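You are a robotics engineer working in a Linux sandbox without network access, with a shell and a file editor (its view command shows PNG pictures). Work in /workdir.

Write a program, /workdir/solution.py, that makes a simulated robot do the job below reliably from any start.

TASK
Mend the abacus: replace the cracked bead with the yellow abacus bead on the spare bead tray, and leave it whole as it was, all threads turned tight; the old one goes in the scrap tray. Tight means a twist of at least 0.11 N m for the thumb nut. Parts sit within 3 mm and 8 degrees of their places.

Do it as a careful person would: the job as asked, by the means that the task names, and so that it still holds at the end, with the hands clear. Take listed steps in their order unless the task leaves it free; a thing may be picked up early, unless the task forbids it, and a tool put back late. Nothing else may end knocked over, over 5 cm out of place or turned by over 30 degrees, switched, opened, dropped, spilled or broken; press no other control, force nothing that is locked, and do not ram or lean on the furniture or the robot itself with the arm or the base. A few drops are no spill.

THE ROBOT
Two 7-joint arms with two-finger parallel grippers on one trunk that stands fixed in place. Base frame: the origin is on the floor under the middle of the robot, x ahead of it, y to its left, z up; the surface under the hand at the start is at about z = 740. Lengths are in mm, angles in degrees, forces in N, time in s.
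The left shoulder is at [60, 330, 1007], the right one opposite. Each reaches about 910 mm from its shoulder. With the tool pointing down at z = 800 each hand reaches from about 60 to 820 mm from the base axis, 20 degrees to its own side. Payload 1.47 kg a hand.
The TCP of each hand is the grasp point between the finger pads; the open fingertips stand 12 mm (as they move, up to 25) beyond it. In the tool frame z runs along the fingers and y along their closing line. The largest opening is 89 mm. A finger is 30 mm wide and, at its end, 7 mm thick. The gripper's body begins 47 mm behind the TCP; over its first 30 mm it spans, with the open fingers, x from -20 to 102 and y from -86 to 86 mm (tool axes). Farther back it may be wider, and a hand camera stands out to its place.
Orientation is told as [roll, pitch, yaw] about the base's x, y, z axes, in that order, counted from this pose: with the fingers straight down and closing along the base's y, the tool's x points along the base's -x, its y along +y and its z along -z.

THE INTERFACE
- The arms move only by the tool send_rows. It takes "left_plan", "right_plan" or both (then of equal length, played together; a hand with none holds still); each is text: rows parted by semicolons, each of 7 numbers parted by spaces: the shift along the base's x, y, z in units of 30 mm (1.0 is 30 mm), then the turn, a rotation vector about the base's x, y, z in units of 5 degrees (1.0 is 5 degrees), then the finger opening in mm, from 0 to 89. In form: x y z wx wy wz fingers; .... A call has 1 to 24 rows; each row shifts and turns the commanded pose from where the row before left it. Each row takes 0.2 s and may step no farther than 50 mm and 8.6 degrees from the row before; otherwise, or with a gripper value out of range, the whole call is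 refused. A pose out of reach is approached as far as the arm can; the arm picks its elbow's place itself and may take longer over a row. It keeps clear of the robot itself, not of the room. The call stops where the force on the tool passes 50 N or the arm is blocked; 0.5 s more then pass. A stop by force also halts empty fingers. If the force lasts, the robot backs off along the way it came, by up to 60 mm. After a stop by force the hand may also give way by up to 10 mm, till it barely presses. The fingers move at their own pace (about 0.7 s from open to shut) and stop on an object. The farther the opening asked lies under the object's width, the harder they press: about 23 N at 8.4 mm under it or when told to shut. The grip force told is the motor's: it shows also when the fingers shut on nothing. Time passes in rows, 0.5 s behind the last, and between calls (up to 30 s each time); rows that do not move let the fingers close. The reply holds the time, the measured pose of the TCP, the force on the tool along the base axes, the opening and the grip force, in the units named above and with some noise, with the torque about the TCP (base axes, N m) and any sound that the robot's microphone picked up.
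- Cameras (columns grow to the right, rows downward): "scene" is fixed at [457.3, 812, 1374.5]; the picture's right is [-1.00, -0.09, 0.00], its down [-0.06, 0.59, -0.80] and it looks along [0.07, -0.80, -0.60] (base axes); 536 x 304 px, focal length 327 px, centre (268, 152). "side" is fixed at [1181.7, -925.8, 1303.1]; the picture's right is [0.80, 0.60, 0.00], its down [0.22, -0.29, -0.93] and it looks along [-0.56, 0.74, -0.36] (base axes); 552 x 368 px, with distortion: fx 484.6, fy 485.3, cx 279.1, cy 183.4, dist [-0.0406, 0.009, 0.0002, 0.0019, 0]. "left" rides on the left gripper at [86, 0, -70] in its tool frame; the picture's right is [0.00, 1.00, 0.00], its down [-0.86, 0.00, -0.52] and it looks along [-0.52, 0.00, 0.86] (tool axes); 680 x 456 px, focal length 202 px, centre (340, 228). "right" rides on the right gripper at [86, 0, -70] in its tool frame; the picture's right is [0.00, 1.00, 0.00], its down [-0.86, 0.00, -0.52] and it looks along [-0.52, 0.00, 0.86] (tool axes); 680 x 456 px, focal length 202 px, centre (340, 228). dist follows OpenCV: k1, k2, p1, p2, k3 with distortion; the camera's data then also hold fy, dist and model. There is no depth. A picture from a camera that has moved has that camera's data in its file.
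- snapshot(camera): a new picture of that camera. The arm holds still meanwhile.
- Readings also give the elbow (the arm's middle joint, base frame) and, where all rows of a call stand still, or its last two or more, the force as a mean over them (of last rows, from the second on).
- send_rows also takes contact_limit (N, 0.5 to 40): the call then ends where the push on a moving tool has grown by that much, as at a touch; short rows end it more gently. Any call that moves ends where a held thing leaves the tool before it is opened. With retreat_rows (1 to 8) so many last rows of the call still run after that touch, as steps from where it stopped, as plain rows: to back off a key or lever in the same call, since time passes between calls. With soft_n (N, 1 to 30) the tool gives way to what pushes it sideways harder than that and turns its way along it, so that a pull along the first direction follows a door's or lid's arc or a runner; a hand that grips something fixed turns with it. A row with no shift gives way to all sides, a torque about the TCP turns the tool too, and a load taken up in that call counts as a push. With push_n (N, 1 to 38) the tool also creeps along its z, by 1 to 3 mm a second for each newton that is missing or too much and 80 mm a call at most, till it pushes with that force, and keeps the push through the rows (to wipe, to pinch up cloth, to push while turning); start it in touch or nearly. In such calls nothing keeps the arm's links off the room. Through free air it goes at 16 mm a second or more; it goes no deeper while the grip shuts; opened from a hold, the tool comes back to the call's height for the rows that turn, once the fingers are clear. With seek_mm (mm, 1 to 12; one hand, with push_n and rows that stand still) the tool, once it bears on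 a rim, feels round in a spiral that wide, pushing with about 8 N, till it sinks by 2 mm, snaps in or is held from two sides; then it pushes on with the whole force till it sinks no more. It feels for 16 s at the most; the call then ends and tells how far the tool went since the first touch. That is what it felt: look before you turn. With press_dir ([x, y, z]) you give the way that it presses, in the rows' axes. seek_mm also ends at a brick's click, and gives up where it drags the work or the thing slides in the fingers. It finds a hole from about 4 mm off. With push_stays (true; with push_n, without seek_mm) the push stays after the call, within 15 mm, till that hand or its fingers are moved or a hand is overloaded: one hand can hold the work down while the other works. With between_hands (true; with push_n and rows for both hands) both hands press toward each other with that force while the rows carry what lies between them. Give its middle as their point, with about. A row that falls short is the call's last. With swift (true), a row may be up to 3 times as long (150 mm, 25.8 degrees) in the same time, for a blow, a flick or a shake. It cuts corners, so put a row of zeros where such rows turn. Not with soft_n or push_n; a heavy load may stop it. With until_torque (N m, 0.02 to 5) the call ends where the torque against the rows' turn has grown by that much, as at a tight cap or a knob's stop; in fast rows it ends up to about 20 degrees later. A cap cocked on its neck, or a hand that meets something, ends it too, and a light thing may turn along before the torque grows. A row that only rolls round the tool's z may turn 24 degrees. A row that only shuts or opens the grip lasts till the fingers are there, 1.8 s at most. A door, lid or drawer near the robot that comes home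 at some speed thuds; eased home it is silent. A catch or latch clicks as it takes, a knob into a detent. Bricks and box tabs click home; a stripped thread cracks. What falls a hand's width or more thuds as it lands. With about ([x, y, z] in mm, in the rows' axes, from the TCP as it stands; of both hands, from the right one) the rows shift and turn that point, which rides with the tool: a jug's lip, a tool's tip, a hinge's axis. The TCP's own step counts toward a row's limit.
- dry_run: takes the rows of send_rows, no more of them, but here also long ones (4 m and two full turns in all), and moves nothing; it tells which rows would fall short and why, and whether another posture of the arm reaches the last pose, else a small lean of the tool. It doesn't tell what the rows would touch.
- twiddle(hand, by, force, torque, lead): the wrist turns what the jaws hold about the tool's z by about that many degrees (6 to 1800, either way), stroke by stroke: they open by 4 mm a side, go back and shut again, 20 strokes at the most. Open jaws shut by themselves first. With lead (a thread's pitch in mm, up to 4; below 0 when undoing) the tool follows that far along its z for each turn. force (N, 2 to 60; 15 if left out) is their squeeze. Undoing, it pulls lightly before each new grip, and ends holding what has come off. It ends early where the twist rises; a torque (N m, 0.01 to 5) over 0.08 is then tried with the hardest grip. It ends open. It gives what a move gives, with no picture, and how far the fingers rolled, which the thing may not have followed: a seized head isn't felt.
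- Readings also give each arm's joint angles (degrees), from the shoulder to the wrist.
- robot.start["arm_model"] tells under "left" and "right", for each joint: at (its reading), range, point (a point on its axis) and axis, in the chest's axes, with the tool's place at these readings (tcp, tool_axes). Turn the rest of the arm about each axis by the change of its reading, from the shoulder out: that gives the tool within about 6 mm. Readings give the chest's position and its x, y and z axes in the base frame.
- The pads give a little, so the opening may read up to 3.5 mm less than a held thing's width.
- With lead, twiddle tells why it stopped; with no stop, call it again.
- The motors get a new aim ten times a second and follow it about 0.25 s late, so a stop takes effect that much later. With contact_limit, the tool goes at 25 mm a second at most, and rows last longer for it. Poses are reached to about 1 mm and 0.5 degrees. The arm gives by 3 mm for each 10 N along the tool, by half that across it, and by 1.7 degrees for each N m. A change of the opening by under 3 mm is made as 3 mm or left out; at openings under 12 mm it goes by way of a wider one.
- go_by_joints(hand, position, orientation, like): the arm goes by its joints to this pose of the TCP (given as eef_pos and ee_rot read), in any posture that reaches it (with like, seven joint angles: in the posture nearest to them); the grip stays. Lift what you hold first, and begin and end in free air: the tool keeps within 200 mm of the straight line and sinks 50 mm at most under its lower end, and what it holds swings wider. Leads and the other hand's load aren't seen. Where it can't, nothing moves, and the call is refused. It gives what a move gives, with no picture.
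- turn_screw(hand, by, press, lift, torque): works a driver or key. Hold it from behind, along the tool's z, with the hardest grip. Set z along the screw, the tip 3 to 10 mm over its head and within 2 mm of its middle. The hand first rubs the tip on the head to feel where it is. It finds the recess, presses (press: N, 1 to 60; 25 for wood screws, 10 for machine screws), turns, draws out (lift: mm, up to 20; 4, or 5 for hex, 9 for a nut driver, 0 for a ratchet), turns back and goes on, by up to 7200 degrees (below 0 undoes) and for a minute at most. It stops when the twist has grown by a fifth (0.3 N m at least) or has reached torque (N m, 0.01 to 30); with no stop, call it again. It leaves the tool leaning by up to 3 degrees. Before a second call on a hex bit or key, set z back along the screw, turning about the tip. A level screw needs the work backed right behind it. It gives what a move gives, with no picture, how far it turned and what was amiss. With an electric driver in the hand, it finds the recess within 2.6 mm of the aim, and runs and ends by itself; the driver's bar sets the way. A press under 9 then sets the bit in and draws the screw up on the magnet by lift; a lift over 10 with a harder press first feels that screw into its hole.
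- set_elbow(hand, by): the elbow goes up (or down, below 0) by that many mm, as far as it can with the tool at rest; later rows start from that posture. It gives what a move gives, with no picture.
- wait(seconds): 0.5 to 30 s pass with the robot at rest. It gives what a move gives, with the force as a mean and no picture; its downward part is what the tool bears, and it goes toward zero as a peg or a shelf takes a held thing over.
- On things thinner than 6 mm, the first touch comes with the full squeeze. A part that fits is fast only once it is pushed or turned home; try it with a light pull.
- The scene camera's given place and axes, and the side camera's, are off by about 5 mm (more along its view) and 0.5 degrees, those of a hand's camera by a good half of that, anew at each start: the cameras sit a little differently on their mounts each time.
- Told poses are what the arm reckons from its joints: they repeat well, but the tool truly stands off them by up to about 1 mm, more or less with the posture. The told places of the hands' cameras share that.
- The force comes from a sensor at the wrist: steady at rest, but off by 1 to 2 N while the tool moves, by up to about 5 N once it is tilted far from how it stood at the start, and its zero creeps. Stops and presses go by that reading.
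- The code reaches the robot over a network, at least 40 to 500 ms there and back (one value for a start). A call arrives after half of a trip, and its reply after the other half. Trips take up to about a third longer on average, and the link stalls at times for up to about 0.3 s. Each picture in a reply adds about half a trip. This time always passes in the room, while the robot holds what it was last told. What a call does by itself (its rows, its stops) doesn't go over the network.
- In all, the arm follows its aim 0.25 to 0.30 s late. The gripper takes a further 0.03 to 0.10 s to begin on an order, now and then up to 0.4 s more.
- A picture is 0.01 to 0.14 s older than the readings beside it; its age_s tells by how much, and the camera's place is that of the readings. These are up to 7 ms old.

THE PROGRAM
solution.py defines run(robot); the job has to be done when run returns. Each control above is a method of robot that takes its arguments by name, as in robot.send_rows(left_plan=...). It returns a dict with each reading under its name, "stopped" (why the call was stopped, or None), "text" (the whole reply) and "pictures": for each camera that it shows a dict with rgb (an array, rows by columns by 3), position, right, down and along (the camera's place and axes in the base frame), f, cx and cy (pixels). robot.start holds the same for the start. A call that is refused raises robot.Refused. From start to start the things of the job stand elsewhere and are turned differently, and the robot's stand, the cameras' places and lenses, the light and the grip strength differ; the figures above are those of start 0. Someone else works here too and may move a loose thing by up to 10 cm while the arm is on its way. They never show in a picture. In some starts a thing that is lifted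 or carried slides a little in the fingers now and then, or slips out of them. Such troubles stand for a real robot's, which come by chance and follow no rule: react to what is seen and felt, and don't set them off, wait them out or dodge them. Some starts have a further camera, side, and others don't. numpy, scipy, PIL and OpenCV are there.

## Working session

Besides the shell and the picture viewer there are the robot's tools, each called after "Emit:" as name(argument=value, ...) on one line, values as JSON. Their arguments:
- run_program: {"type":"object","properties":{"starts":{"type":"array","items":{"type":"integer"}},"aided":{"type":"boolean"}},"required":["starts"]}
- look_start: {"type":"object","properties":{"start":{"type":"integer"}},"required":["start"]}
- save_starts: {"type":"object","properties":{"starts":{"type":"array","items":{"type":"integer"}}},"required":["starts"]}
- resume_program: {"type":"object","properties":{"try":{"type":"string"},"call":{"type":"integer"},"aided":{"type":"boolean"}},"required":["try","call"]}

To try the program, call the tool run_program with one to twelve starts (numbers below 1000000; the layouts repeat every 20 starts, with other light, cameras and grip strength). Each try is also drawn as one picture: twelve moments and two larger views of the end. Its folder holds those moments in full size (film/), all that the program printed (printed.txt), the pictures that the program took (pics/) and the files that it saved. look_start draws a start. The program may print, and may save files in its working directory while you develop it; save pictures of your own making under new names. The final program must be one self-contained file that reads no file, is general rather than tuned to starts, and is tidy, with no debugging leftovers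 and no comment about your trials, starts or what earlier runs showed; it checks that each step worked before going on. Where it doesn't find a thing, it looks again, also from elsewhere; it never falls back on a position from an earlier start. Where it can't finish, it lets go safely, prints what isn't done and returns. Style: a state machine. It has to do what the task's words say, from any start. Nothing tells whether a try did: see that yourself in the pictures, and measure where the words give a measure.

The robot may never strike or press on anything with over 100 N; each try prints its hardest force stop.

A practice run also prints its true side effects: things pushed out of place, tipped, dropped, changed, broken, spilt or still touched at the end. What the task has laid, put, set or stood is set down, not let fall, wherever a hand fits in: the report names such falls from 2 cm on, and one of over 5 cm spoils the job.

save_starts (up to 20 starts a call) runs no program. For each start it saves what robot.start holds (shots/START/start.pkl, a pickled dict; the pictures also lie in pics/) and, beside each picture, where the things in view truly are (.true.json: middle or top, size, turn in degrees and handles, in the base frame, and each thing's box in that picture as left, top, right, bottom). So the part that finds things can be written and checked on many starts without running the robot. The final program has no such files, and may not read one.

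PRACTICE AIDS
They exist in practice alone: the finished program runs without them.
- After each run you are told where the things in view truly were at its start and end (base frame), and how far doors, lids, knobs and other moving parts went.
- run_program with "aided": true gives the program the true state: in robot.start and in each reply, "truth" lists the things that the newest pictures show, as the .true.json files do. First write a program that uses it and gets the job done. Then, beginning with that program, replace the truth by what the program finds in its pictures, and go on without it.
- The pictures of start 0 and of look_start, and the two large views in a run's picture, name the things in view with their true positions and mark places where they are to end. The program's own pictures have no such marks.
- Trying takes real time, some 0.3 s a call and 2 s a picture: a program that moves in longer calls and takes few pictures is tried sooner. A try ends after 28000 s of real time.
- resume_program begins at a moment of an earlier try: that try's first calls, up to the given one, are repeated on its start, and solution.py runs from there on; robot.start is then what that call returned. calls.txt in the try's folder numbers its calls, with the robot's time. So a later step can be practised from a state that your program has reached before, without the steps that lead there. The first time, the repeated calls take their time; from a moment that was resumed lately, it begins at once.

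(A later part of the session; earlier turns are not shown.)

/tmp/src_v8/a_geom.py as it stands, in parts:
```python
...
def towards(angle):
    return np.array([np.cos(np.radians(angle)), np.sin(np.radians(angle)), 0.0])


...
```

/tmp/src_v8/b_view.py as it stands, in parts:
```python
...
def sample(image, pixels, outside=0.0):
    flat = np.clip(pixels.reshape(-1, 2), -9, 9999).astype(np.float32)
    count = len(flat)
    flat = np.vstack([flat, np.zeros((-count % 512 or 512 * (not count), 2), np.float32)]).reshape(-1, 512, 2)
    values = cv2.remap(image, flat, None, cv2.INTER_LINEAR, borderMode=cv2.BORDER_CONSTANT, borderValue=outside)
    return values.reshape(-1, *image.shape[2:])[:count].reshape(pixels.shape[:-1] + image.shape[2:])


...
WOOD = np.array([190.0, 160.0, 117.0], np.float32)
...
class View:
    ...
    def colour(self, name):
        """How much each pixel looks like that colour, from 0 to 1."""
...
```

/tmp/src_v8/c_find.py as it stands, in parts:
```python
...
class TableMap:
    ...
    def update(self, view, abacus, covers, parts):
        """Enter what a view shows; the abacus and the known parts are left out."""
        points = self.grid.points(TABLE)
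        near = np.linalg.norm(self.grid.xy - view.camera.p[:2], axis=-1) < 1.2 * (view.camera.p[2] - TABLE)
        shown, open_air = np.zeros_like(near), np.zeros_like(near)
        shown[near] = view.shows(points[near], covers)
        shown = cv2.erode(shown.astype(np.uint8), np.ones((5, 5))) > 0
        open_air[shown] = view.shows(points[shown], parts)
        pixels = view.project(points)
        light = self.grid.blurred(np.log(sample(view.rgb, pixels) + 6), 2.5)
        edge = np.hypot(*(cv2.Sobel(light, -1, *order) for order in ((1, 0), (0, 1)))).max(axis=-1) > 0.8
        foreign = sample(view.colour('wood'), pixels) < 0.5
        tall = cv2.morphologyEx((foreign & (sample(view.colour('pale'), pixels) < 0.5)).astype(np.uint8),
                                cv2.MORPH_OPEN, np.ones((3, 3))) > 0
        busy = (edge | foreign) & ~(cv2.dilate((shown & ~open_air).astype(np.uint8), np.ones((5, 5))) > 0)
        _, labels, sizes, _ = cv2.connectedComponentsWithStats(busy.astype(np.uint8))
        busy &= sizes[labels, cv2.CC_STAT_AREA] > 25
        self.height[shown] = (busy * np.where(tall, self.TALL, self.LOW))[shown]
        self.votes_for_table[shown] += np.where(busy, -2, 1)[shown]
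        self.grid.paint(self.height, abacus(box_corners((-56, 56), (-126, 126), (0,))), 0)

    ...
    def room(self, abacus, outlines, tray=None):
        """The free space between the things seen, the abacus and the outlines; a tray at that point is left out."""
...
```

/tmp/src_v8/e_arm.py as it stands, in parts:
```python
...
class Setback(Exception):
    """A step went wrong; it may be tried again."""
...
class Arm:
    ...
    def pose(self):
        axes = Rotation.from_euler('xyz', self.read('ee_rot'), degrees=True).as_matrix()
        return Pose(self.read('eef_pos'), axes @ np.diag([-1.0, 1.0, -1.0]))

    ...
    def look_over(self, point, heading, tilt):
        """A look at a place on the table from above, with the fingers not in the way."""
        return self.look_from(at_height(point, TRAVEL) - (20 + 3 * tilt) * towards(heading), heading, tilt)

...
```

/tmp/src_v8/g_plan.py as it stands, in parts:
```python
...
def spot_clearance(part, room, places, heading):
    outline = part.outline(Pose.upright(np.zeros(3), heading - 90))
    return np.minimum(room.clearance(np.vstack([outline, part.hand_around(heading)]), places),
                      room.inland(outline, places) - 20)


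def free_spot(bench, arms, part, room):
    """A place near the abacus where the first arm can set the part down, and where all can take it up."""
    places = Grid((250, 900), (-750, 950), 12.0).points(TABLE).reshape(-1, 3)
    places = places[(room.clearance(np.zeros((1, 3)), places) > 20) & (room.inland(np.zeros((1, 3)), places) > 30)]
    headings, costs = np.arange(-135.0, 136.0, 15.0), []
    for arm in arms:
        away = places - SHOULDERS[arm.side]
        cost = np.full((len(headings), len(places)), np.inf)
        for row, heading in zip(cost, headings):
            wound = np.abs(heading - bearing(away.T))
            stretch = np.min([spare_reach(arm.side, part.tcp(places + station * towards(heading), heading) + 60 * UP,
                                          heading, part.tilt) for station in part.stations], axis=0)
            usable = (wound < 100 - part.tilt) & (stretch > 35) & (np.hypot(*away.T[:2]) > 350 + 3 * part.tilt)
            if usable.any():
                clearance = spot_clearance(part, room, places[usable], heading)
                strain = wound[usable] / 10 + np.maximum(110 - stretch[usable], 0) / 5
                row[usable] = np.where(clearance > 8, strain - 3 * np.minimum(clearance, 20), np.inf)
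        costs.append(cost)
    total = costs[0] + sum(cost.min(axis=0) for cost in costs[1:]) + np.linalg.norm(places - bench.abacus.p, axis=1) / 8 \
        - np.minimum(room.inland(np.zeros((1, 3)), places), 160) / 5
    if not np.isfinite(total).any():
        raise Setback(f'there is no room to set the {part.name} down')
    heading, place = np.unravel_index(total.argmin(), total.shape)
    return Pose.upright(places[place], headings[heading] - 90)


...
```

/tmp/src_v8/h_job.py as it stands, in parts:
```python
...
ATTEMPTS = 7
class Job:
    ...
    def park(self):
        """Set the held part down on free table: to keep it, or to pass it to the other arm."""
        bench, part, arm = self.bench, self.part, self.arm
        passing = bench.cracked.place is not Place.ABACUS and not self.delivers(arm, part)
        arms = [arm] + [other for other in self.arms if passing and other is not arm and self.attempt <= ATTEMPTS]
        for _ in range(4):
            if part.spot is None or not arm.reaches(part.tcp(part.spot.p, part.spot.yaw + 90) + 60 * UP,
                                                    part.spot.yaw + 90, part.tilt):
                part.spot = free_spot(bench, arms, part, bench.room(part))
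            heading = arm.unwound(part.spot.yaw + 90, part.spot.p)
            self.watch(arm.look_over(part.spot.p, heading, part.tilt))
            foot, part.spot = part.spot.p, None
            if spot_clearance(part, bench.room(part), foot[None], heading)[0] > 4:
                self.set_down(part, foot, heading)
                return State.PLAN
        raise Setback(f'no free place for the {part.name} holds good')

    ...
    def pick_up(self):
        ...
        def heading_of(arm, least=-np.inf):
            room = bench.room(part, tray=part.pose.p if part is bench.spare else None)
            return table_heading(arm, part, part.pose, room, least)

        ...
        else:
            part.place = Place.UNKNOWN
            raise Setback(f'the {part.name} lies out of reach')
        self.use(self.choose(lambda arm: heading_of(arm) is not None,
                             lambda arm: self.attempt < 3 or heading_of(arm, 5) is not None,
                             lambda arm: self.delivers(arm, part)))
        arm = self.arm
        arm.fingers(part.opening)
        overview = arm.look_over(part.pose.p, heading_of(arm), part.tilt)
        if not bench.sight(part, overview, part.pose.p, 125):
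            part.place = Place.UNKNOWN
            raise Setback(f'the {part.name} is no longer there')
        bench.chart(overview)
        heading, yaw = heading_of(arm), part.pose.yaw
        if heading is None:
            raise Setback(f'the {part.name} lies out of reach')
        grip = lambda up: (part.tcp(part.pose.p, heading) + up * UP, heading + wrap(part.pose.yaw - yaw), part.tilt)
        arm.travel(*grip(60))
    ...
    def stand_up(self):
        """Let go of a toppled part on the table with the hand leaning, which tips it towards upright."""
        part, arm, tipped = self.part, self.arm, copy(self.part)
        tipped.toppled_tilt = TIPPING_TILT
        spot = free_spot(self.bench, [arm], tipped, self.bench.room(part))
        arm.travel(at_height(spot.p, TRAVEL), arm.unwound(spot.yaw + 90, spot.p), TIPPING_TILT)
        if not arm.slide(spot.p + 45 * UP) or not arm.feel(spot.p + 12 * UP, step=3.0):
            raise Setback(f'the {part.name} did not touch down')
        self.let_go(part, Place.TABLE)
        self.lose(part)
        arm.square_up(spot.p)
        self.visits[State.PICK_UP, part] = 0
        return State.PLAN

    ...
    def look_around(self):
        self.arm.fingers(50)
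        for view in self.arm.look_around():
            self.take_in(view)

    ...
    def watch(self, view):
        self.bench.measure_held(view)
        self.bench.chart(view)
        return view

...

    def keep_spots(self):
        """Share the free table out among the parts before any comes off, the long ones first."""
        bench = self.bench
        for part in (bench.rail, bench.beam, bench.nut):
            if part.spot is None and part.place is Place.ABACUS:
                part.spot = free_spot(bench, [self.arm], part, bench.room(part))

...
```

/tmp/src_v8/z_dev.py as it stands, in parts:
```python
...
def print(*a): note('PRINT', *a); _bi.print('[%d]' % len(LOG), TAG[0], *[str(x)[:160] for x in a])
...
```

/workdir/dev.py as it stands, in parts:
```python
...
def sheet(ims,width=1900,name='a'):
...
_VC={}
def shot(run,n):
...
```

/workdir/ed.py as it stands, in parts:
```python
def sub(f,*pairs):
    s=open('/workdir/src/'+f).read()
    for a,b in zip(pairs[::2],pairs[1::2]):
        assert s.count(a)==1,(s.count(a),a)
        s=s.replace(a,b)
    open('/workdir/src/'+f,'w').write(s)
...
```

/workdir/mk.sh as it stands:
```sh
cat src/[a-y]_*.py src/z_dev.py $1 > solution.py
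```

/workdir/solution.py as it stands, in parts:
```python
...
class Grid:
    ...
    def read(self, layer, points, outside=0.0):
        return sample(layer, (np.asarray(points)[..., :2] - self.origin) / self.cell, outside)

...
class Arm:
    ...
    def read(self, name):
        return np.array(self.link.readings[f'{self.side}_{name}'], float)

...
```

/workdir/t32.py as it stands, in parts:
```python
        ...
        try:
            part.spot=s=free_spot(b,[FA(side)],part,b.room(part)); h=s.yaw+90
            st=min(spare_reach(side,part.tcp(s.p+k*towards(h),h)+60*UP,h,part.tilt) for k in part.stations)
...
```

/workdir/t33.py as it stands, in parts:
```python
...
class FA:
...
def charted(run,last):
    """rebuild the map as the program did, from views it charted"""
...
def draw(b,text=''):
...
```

View /workdir/v/a.png

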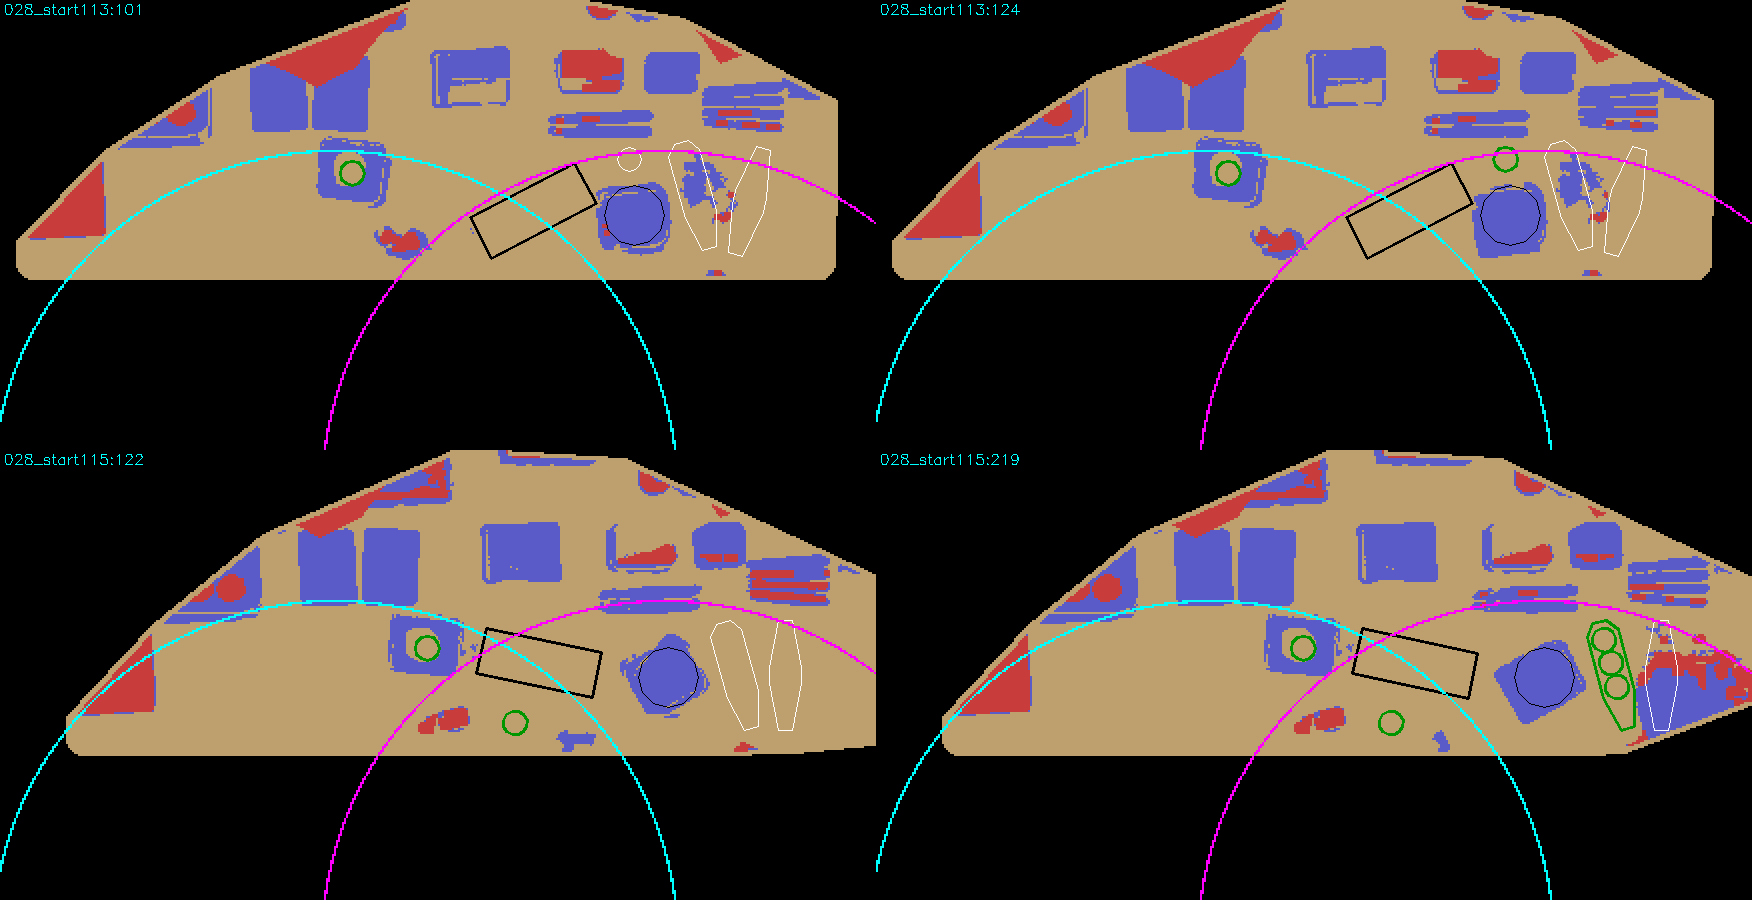

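```bash
cd /workdir && cat src/b_view.py | sed -n 1,125p; python3 - <<'E'
from dev import *
ims=[]
for run,n in (('028_start113',44),('028_start113',101),('028_start113',124),('028_start115',44),('028_start115',195),('028_start115',219)):
    v,b=shot(run,n); im=np.ascontiguousarray(v.raw).copy(); cv2.putText(im,run+' %d'%n,(3,14),0,0.5,(0,255,255),1); ims.append(im)
sheet(ims,2100)
E
```

```text
# ---------------------------------------------------------------- pictures

def ramp(value, low, high):
    return np.clip((value - low) / (high - low), 0, 1)


def sample(image, pixels, outside=0.0):
    flat = np.clip(pixels.reshape(-1, 2), -9, 9999).astype(np.float32)
    count = len(flat)
    flat = np.vstack([flat, np.zeros((-count % 512 or 512 * (not count), 2), np.float32)]).reshape(-1, 512, 2)
    values = cv2.remap(image, flat, None, cv2.INTER_LINEAR, borderMode=cv2.BORDER_CONSTANT, borderValue=outside)
    return values.reshape(-1, *image.shape[2:])[:count].reshape(pixels.shape[:-1] + image.shape[2:])


def hidden_by(planes, eye, points, margin):
    """Which points have this convex solid, grown by margin, between themselves and the eye."""
    start = planes[:, :3] @ eye + planes[:, 3] - np.reshape(margin, (-1, 1))
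    slope = (points - eye) @ planes[:, :3].T
    slope[np.abs(slope) < 1e-9] = 1e-9
    cross = -start / slope
    enter = np.where(slope < 0, cross, 0).max(axis=1)
    leave = np.where(slope > 0, cross, 1).min(axis=1)
    return enter < np.minimum(leave, 1)


WOOD = np.array([190.0, 160.0, 117.0], np.float32)


def balanced(rgb):
    """Scaled so that the table has the same colour in every picture."""
    pixels = rgb[::3, ::3]
    r, g, b = cv2.split(pixels + 1)
    wood = (g > 70) & (r > 1.02 * g) & (r < 1.4 * g) & (g > 1.12 * b) & (g < 1.8 * b)
    return rgb * WOOD / np.median(pixels[wood], axis=0) if wood.mean() > 0.08 else rgb


class View:
    """A picture and its camera.  That of a hand also knows the tool, and how the camera sits on its mount."""

    def __init__(self, picture, mount=np.zeros(6), tool=None, gap=89.0):
        self.rgb = cv2.GaussianBlur(np.asarray(picture['rgb'], np.float32), (0, 0), 0.6)
        if tool is not None:
            self.rgb = balanced(self.rgb)
        self.told = Pose(picture['position'], np.column_stack([picture[k] for k in ('right', 'down', 'along')]))
        self.focal = np.array([picture['f'], picture.get('fy', picture['f'])], float)
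        self.centre = np.array([picture['cx'], picture['cy']], float) - 0.5
        self.dist = picture.get('dist')
        self.mount, self.tool, self.gap = mount, tool, gap
        self.colours = {}

    @property
    def camera(self):
        return self.told.nudged(self.mount)

    @cached_property
    def hand(self):
        return hand_shape(self.gap) if self.tool is not None else []

    def project(self, points, camera=None):
        """Pixels of points; what lies behind the camera lands outside the picture."""
        local = (camera or self.camera).inverse()(points)
        plane = local[..., :2] / np.maximum(local[..., 2:], 1.0)
        seen = (local[..., 2:] > 5) & (np.abs(plane).max(axis=-1, keepdims=True) < 2.5)
        if self.dist is not None:
            k1, k2, p1, p2 = self.dist[:4]
            x, y = plane[..., 0], plane[..., 1]
            r2 = x * x + y * y
            radial = 1 + k1 * r2 + k2 * r2 * r2
            plane = np.stack([x * radial + 2 * p1 * x * y + p2 * (r2 + 2 * x * x),
                              y * radial + p1 * (r2 + 2 * y * y) + 2 * p2 * x * y], axis=-1)
        return np.where(seen, self.centre + self.focal * plane, -999.0)

    def inside(self, pixels, border=1):
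        height, width = self.rgb.shape[:2]
        return (pixels.min(axis=-1) > border) & (pixels[..., 0] < width - 1 - border) \
            & (pixels[..., 1] < height - 1 - border)

    def shows(self, points, covers=()):
        """Which points are in the picture, and behind neither the hand nor the covers."""
        shown = self.inside(self.project(points), 3)
        for solids, placement in list(covers) + ([(self.hand, self.tool)] if self.hand else []):
            local, margin = placement.inverse(), 7.0 if solids is self.hand else 4.0
            for solid in solids:
                shown[shown] = ~hidden_by(solid.planes, local(self.camera.p), local(points[shown]), margin)
        return shown

    def colour(self, name):
        """How much each pixel looks like that colour, from 0 to 1."""
        if name not in self.colours:
            r, g, b = cv2.split(self.rgb + 4)
            top, low = np.maximum(np.maximum(r, g), b), np.minimum(np.minimum(r, g), b)
            self.colours[name] = {
                'red': lambda: ramp(r / np.maximum(g, b), 1.6, 2.2),
                'green': lambda: ramp(g / np.maximum(r, b), 1.08, 1.35),
                'blue': lambda: ramp(b / np.maximum(r, g), 1.1, 1.45),
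                'yellow': lambda: ramp(g * g / (r * b), 1.4, 1.8) * ramp(g / r, 0.6, 0.7) * ramp(g / r, 1.1, 1.0),
                'black': lambda: ramp(top, 130, 70) * ramp(top / low, 1.9, 1.5),
                'pale': lambda: ramp(g / b, 1.25, 1.15) * ramp(top, 50, 80),
                'warm': lambda: ramp(g / b, 1.15, 1.25),
                'grey': lambda: ramp(top / low, 1.4, 1.25),
                'wood': lambda: ramp(np.abs(r / g - 1.16), 0.15, 0.09) * ramp(np.abs(g / b - 1.33), 0.29, 0.23)
                * ramp(g, 50, 70),
            }[name]().astype(np.float32)
        return self.colours[name]


# ---------------------------------------------------------------- fitting models to edges

def along_line(points, pixels, spacing=3.0):
    """Evenly spaced points on a polyline, with its normals in the picture."""
    steps = np.diff(pixels, axis=0)
    lengths = np.linalg.norm(steps, axis=1) + 1e-9
    ends = np.cumsum(lengths)
    count = int(ends[-1] / spacing)
    marks = (np.arange(count) + 0.5) * ends[-1] / max(count, 1)
    i = np.searchsorted(ends, marks)
    share = 1 - (ends[i] - marks) / lengths[i]
    return points[i] + share[:, None] * (points[i + 1] - points[i]), steps[i, ::-1] * [1, -1] / lengths[i, None]


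class Edges:
    """The visible edge points of a placed model, and the picture's edges that run beside them."""
    STEP = 0.5
```

View /workdir/v/a.png

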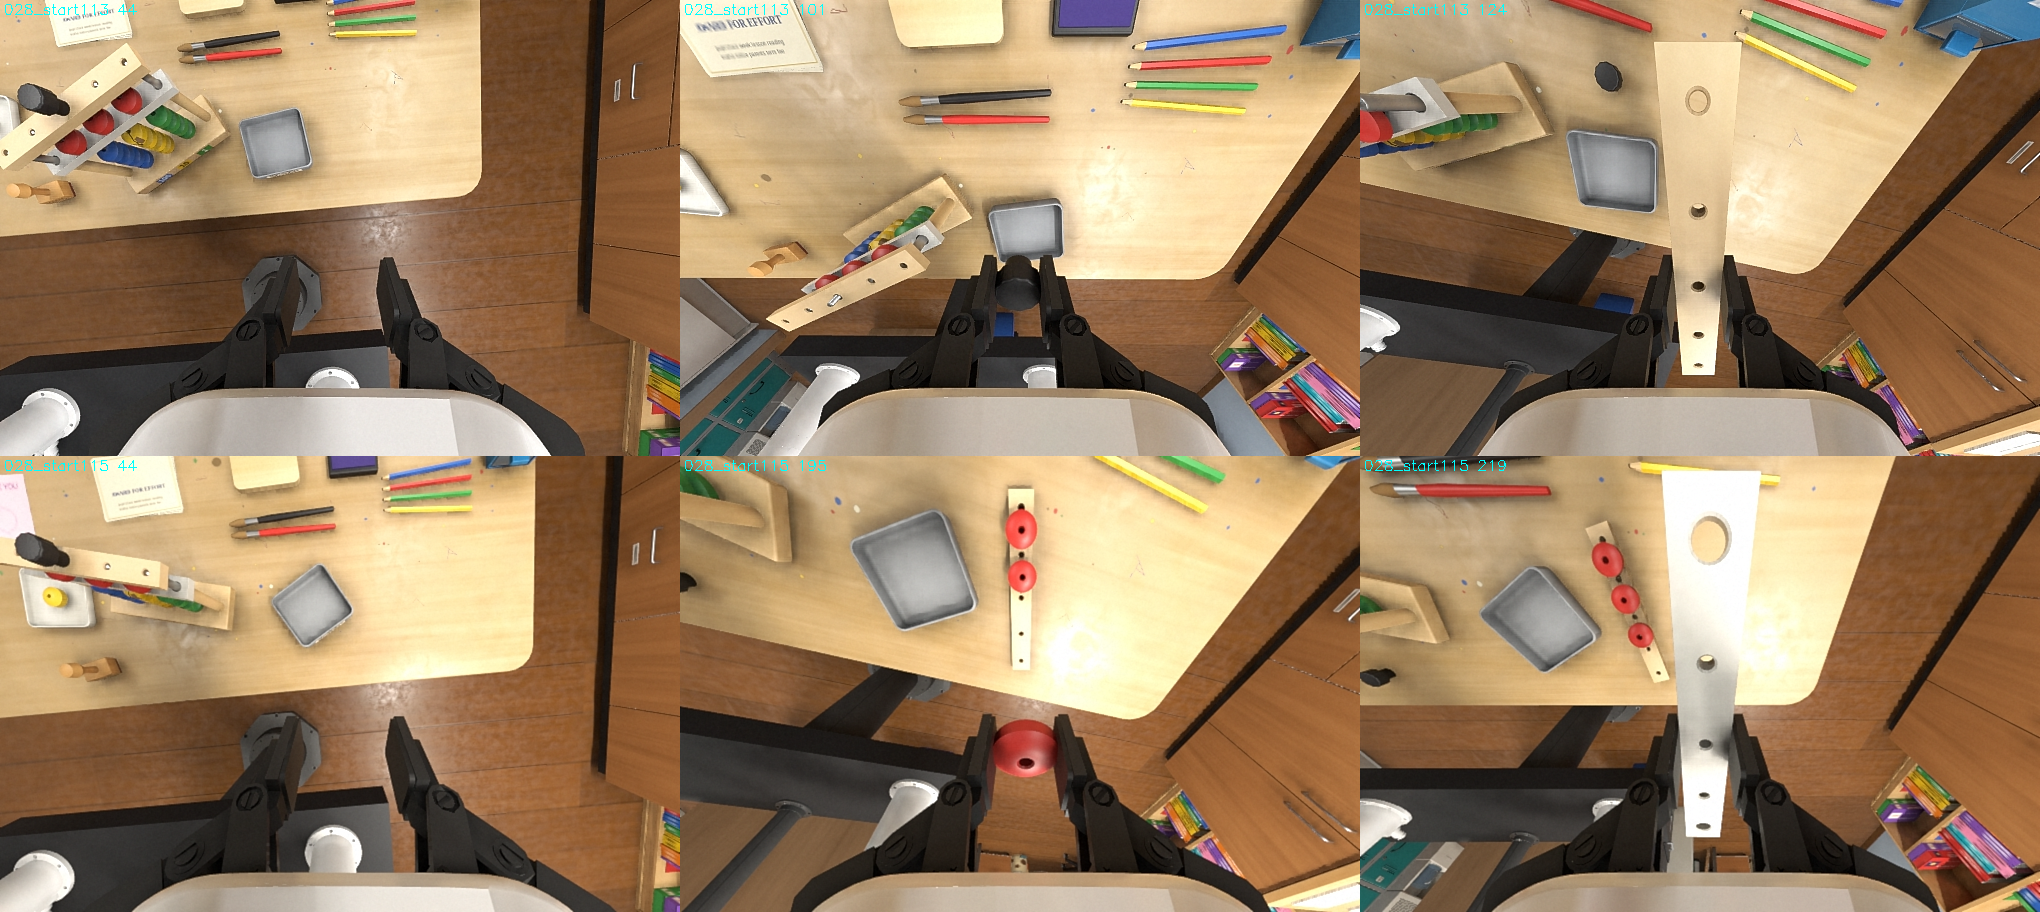

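```bash
cd /workdir && python3 - <<'E'
from dev import *
for run,n,pts in (('028_start113',101,[(410,207),(425,190),(440,215),(400,180),(470,190),(300,150),(80,40),(10,190)]),('028_start115',195,[(395,195),(410,170),(430,150),(440,215),(450,120),(200,30)]),('028_start115',219,[(430,200),(440,160),(460,120),(450,60)]),('028_start115',44,[(40,150),(140,20),(10,40),(270,10)])):
    v,b=shot(run,n)
    print(run,n,[(v.raw[y,x].tolist(),v.rgb[y,x].round().astype(int).tolist()) for x,y in pts])
E
```

```text
028_start113 101 [([249, 246, 210], [220, 214, 177]), ([255, 255, 227], [222, 218, 188]), ([255, 244, 201], [222, 209, 167]), ([251, 234, 191], [220, 201, 159]), ([253, 241, 199], [221, 207, 166]), ([243, 208, 157], [211, 177, 130]), ([252, 241, 215], [219, 207, 179]), ([223, 219, 206], [196, 189, 173])]
028_start115 195 [([254, 254, 243], [230, 231, 225]), ([255, 255, 211], [231, 231, 195]), ([255, 250, 196], [230, 227, 181]), ([253, 254, 210], [229, 231, 194]), ([236, 215, 171], [221, 203, 166]), ([199, 169, 128], [180, 154, 118])]
028_start115 219 [([254, 255, 215], [252, 252, 209]), ([255, 254, 210], [252, 250, 204]), ([255, 237, 185], [252, 234, 180]), ([254, 227, 169], [252, 225, 166])]
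028_start115 44 [([247, 240, 224], [215, 209, 197]), ([255, 255, 225], [222, 222, 199]), ([255, 241, 245], [222, 210, 215]), ([254, 238, 173], [221, 209, 153])]
```

```bash
cd /workdir && cat > /tmp/e.py <<'E'
from ed import *
sub('c_find.py', """        \"\"\"Enter what a view shows; the abacus and the known parts are left out.\"\"\"
""", """        \"\"\"Enter what a view shows; the abacus, the known parts and glare on wood known to be bare are left out.\"\"\"
""")
sub('c_find.py', """        foreign = sample(view.colour('wood'), pixels) < 0.5
""", """        glare = (sample(view.rgb, pixels)[..., 1] > 1.15 * WOOD[1]) & (self.height == 0)
        foreign = (sample(view.colour('wood'), pixels) < 0.5) & ~glare
""")
sub('g_plan.py', """def free_spot(bench, arms, part, room):
    \"\"\"A place near the abacus where the first arm can set the part down, and where all can take it up.\"\"\"
""", """def free_spot(bench, arms, part, room, least):
    \"\"\"A place near the abacus where the first arm can set the part down and all can take it up, or None.\"\"\"
""")
sub('g_plan.py', "np.where(clearance > 8, strain", "np.where(clearance > least, strain")
sub('g_plan.py', """    if not np.isfinite(total).any():
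        raise Setback(f'there is no room to set the {part.name} down')
""", """    if not np.isfinite(total).any():
        return None
""")
sub('h_job.py', "part.spot = free_spot(bench, arms, part, bench.room(part))", "part.spot = self.find_spot(arms, part, bench.room(part))")
sub('h_job.py', "if spot_clearance(part, bench.room(part), foot[None], heading)[0] > 4:", "if spot_clearance(part, bench.room(part), foot[None], heading)[0] > self.least_clearance - 4:")
sub('h_job.py', "spot = free_spot(self.bench, [arm], tipped, self.bench.room(part))", "spot = self.find_spot([arm], tipped, self.bench.room(part))")
sub('h_job.py', "part.spot = free_spot(bench, [self.arm], part, bench.room(part))", "part.spot = self.find_spot([self.arm], part, bench.room(part))")
sub('h_job.py', """    def keep_spots(self):
""", """    @property
    def least_clearance(self):
        \"\"\"How much free table a part needs round it; each attempt asks for less, and giving up for none.\"\"\"
        return np.interp(self.attempt, (1, 2, ATTEMPTS, ATTEMPTS + 1), (8, 8, -6, -99))

    def find_spot(self, arms, part, room):
        \"\"\"A place to set the part down; if the chart shows none, the table is looked over again for the next attempt.\"\"\"
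        spot = free_spot(self.bench, arms, part, room, self.least_clearance)
        if spot is None:
            for view in self.arm.look_around():
                self.watch(view)
            raise Setback(f'there is no room to set the {part.name} down')
        return spot

    def keep_spots(self):
""")
sub('h_job.py', """        overview = arm.look_over(part.pose.p, heading_of(arm), part.tilt)
""", """        aside = (0, 45, -45)[(self.attempt - 1) % 3] * towards(heading_of(arm) + 90)
        overview = arm.look_over(part.pose.p + aside, heading_of(arm), part.tilt)
""")
E
PYTHONPATH=. python3 /tmp/e.py && sed -i 's/b.room(part)); h=s.yaw/b.room(part),8); h=s.yaw/' t32.py && python3 t33.py 028_start113:101 028_start113:124 028_start115:195 028_start115:219
```

```text
(no output)
```

View /workdir/v/a.png

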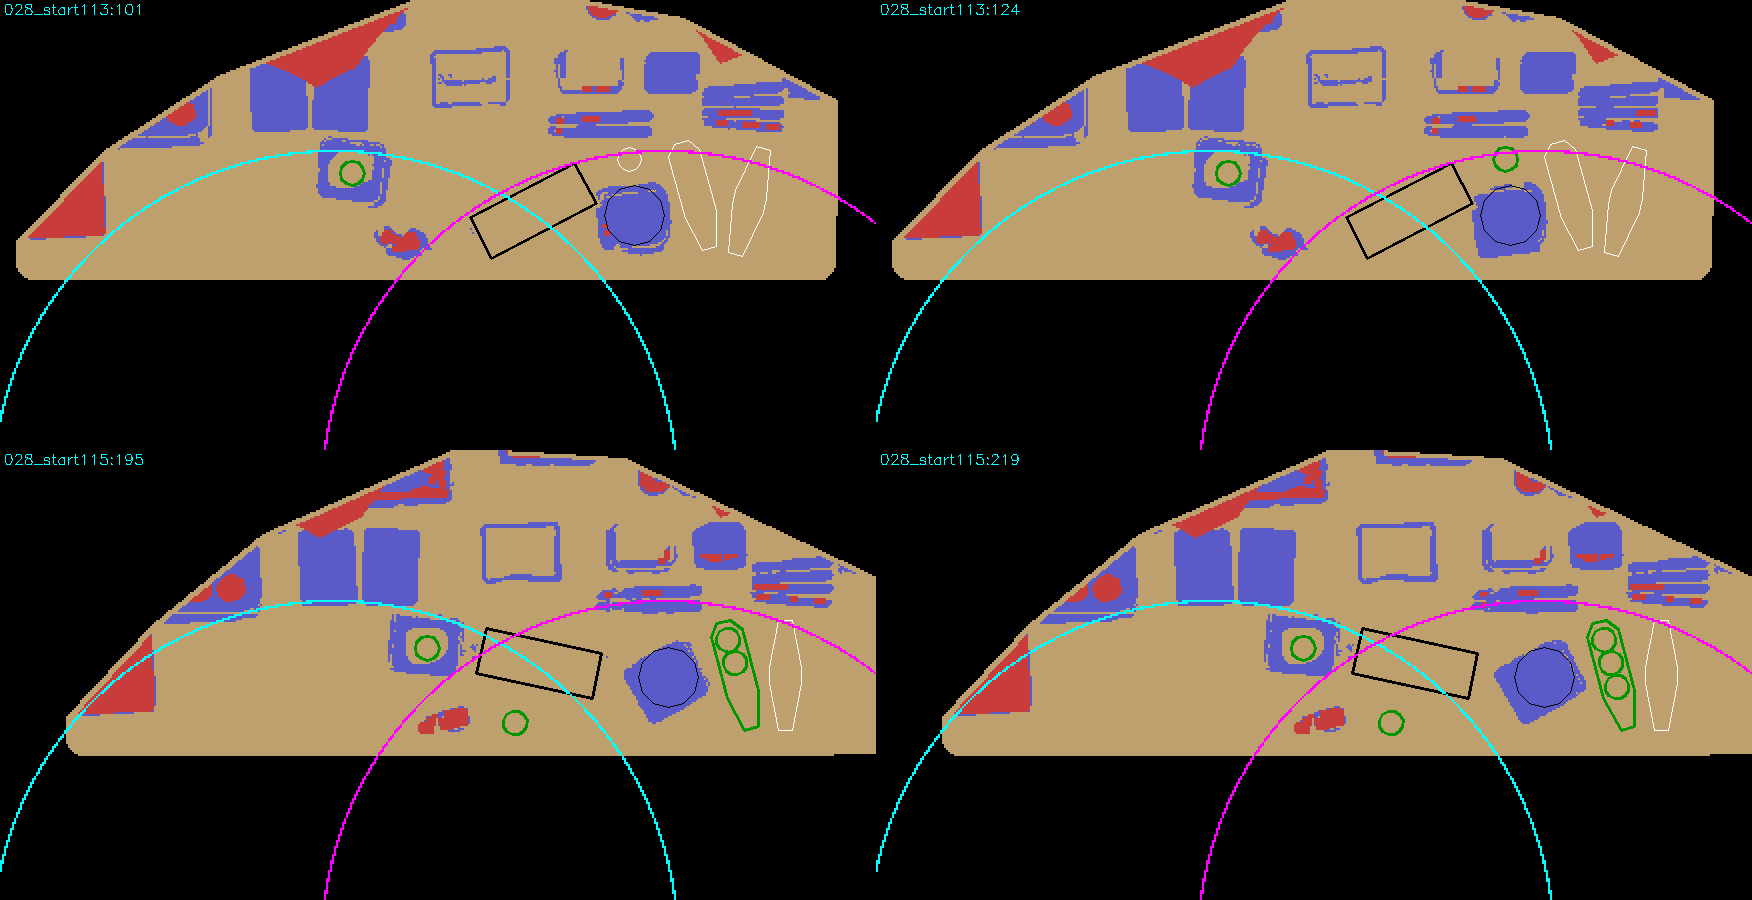

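```bash
cd /workdir && cat > t34.py <<'E'
from t33 import *
ims=[]
for s in list(range(100,112))+list(range(112,120)):
    run=('027' if s<112 else '028')+'_start%d'%s
    side='right' if s%20 in (13,15) else 'left'
    b=charted(run,46 if side=='right' or s%20==3 else 26)
    for part in (b.rail,b.beam,b.nut): part.spot=None
    for part in (b.rail,b.beam,b.nut): part.spot=free_spot(b,[FA(side)],part,b.room(part),8)
    ims.append(cv2.resize(draw(b,str(s))[:410,60:],None,fx=0.58,fy=0.58,interpolation=cv2.INTER_AREA)); dev._VC.clear()
sheet(ims,1900)
E
python3 t34.py
```

```text
(no output)
```

View /workdir/v/a.png

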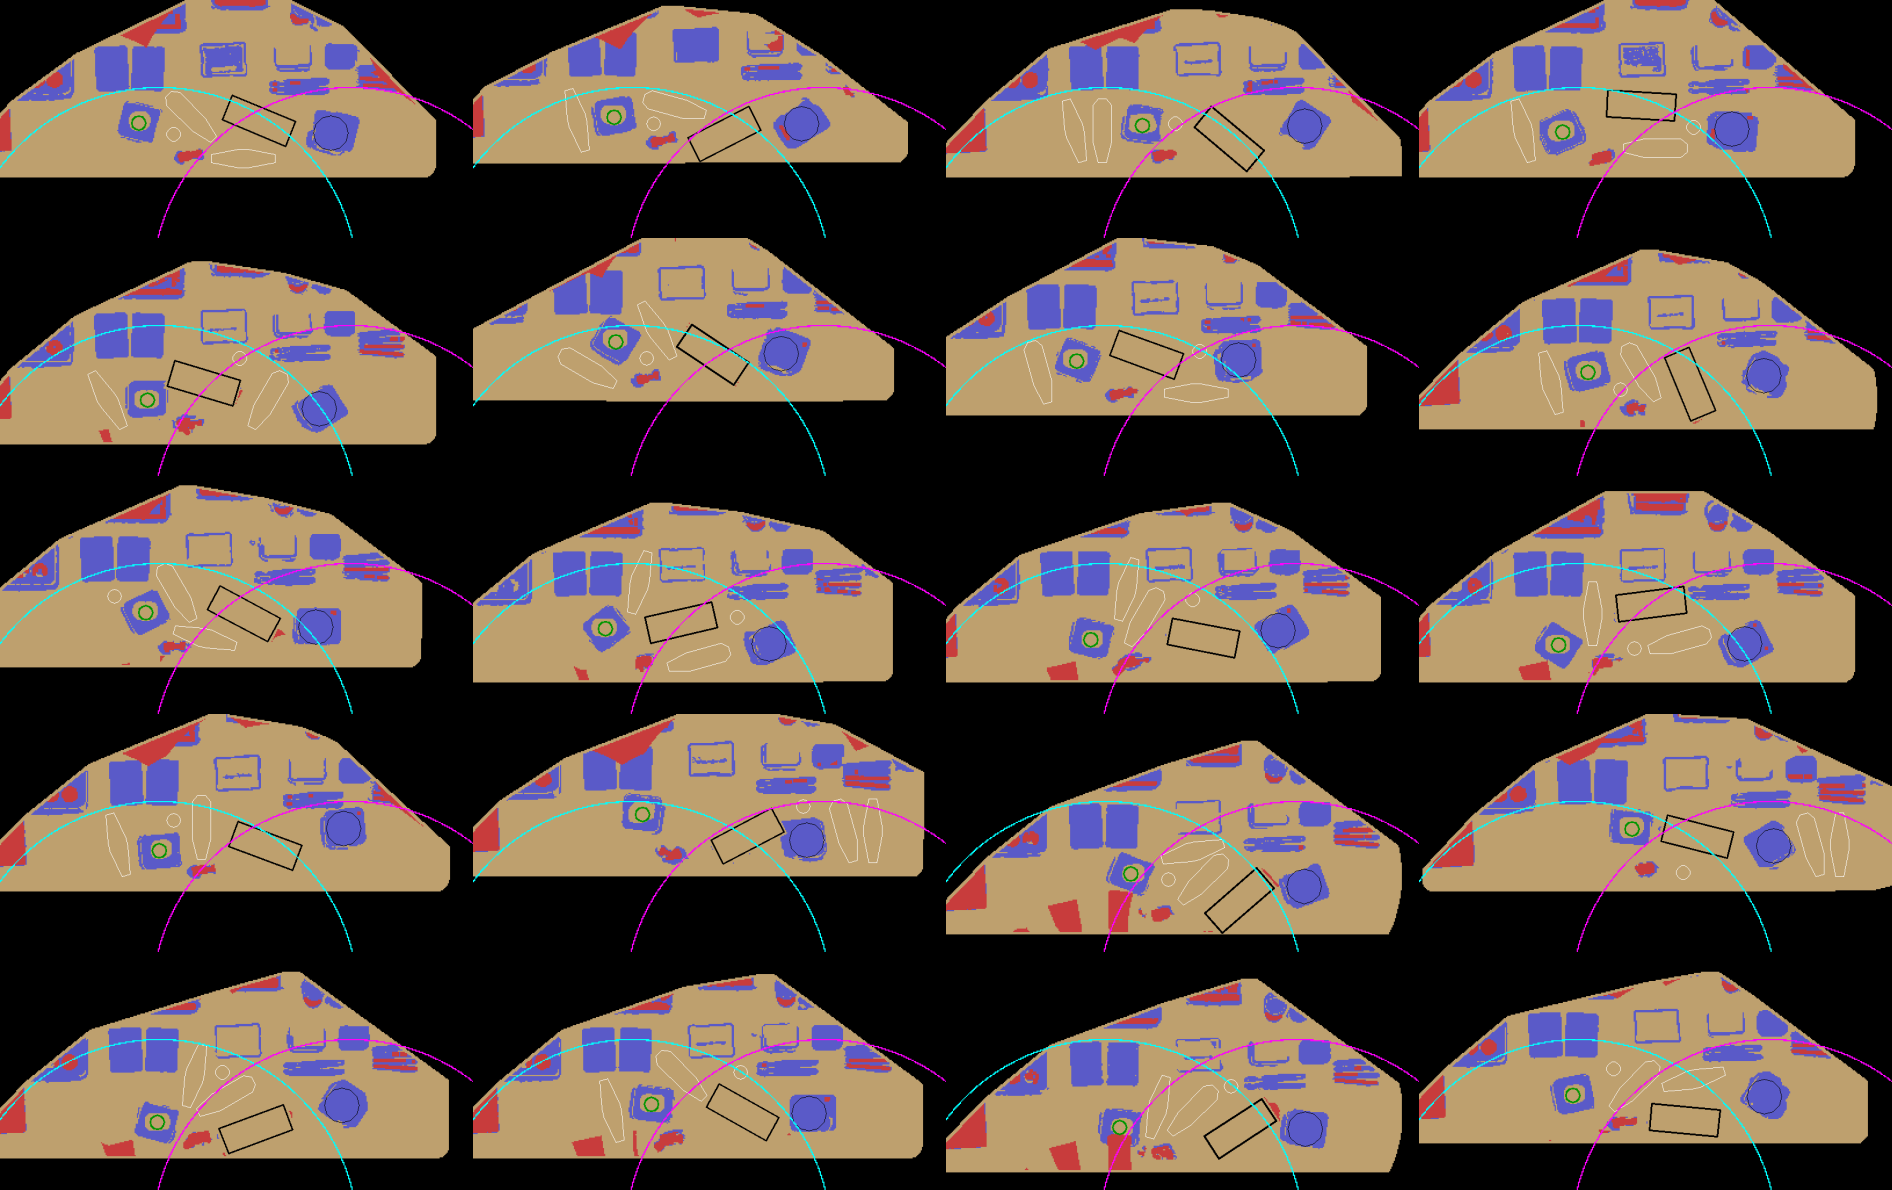

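```bash
cd /workdir && sh mk.sh x0.py && rm -rf /tmp/src_v9 && cp -r src /tmp/src_v9 && python3 -c "import ast;ast.parse(open('solution.py').read())"
```

```text
(no output)
```

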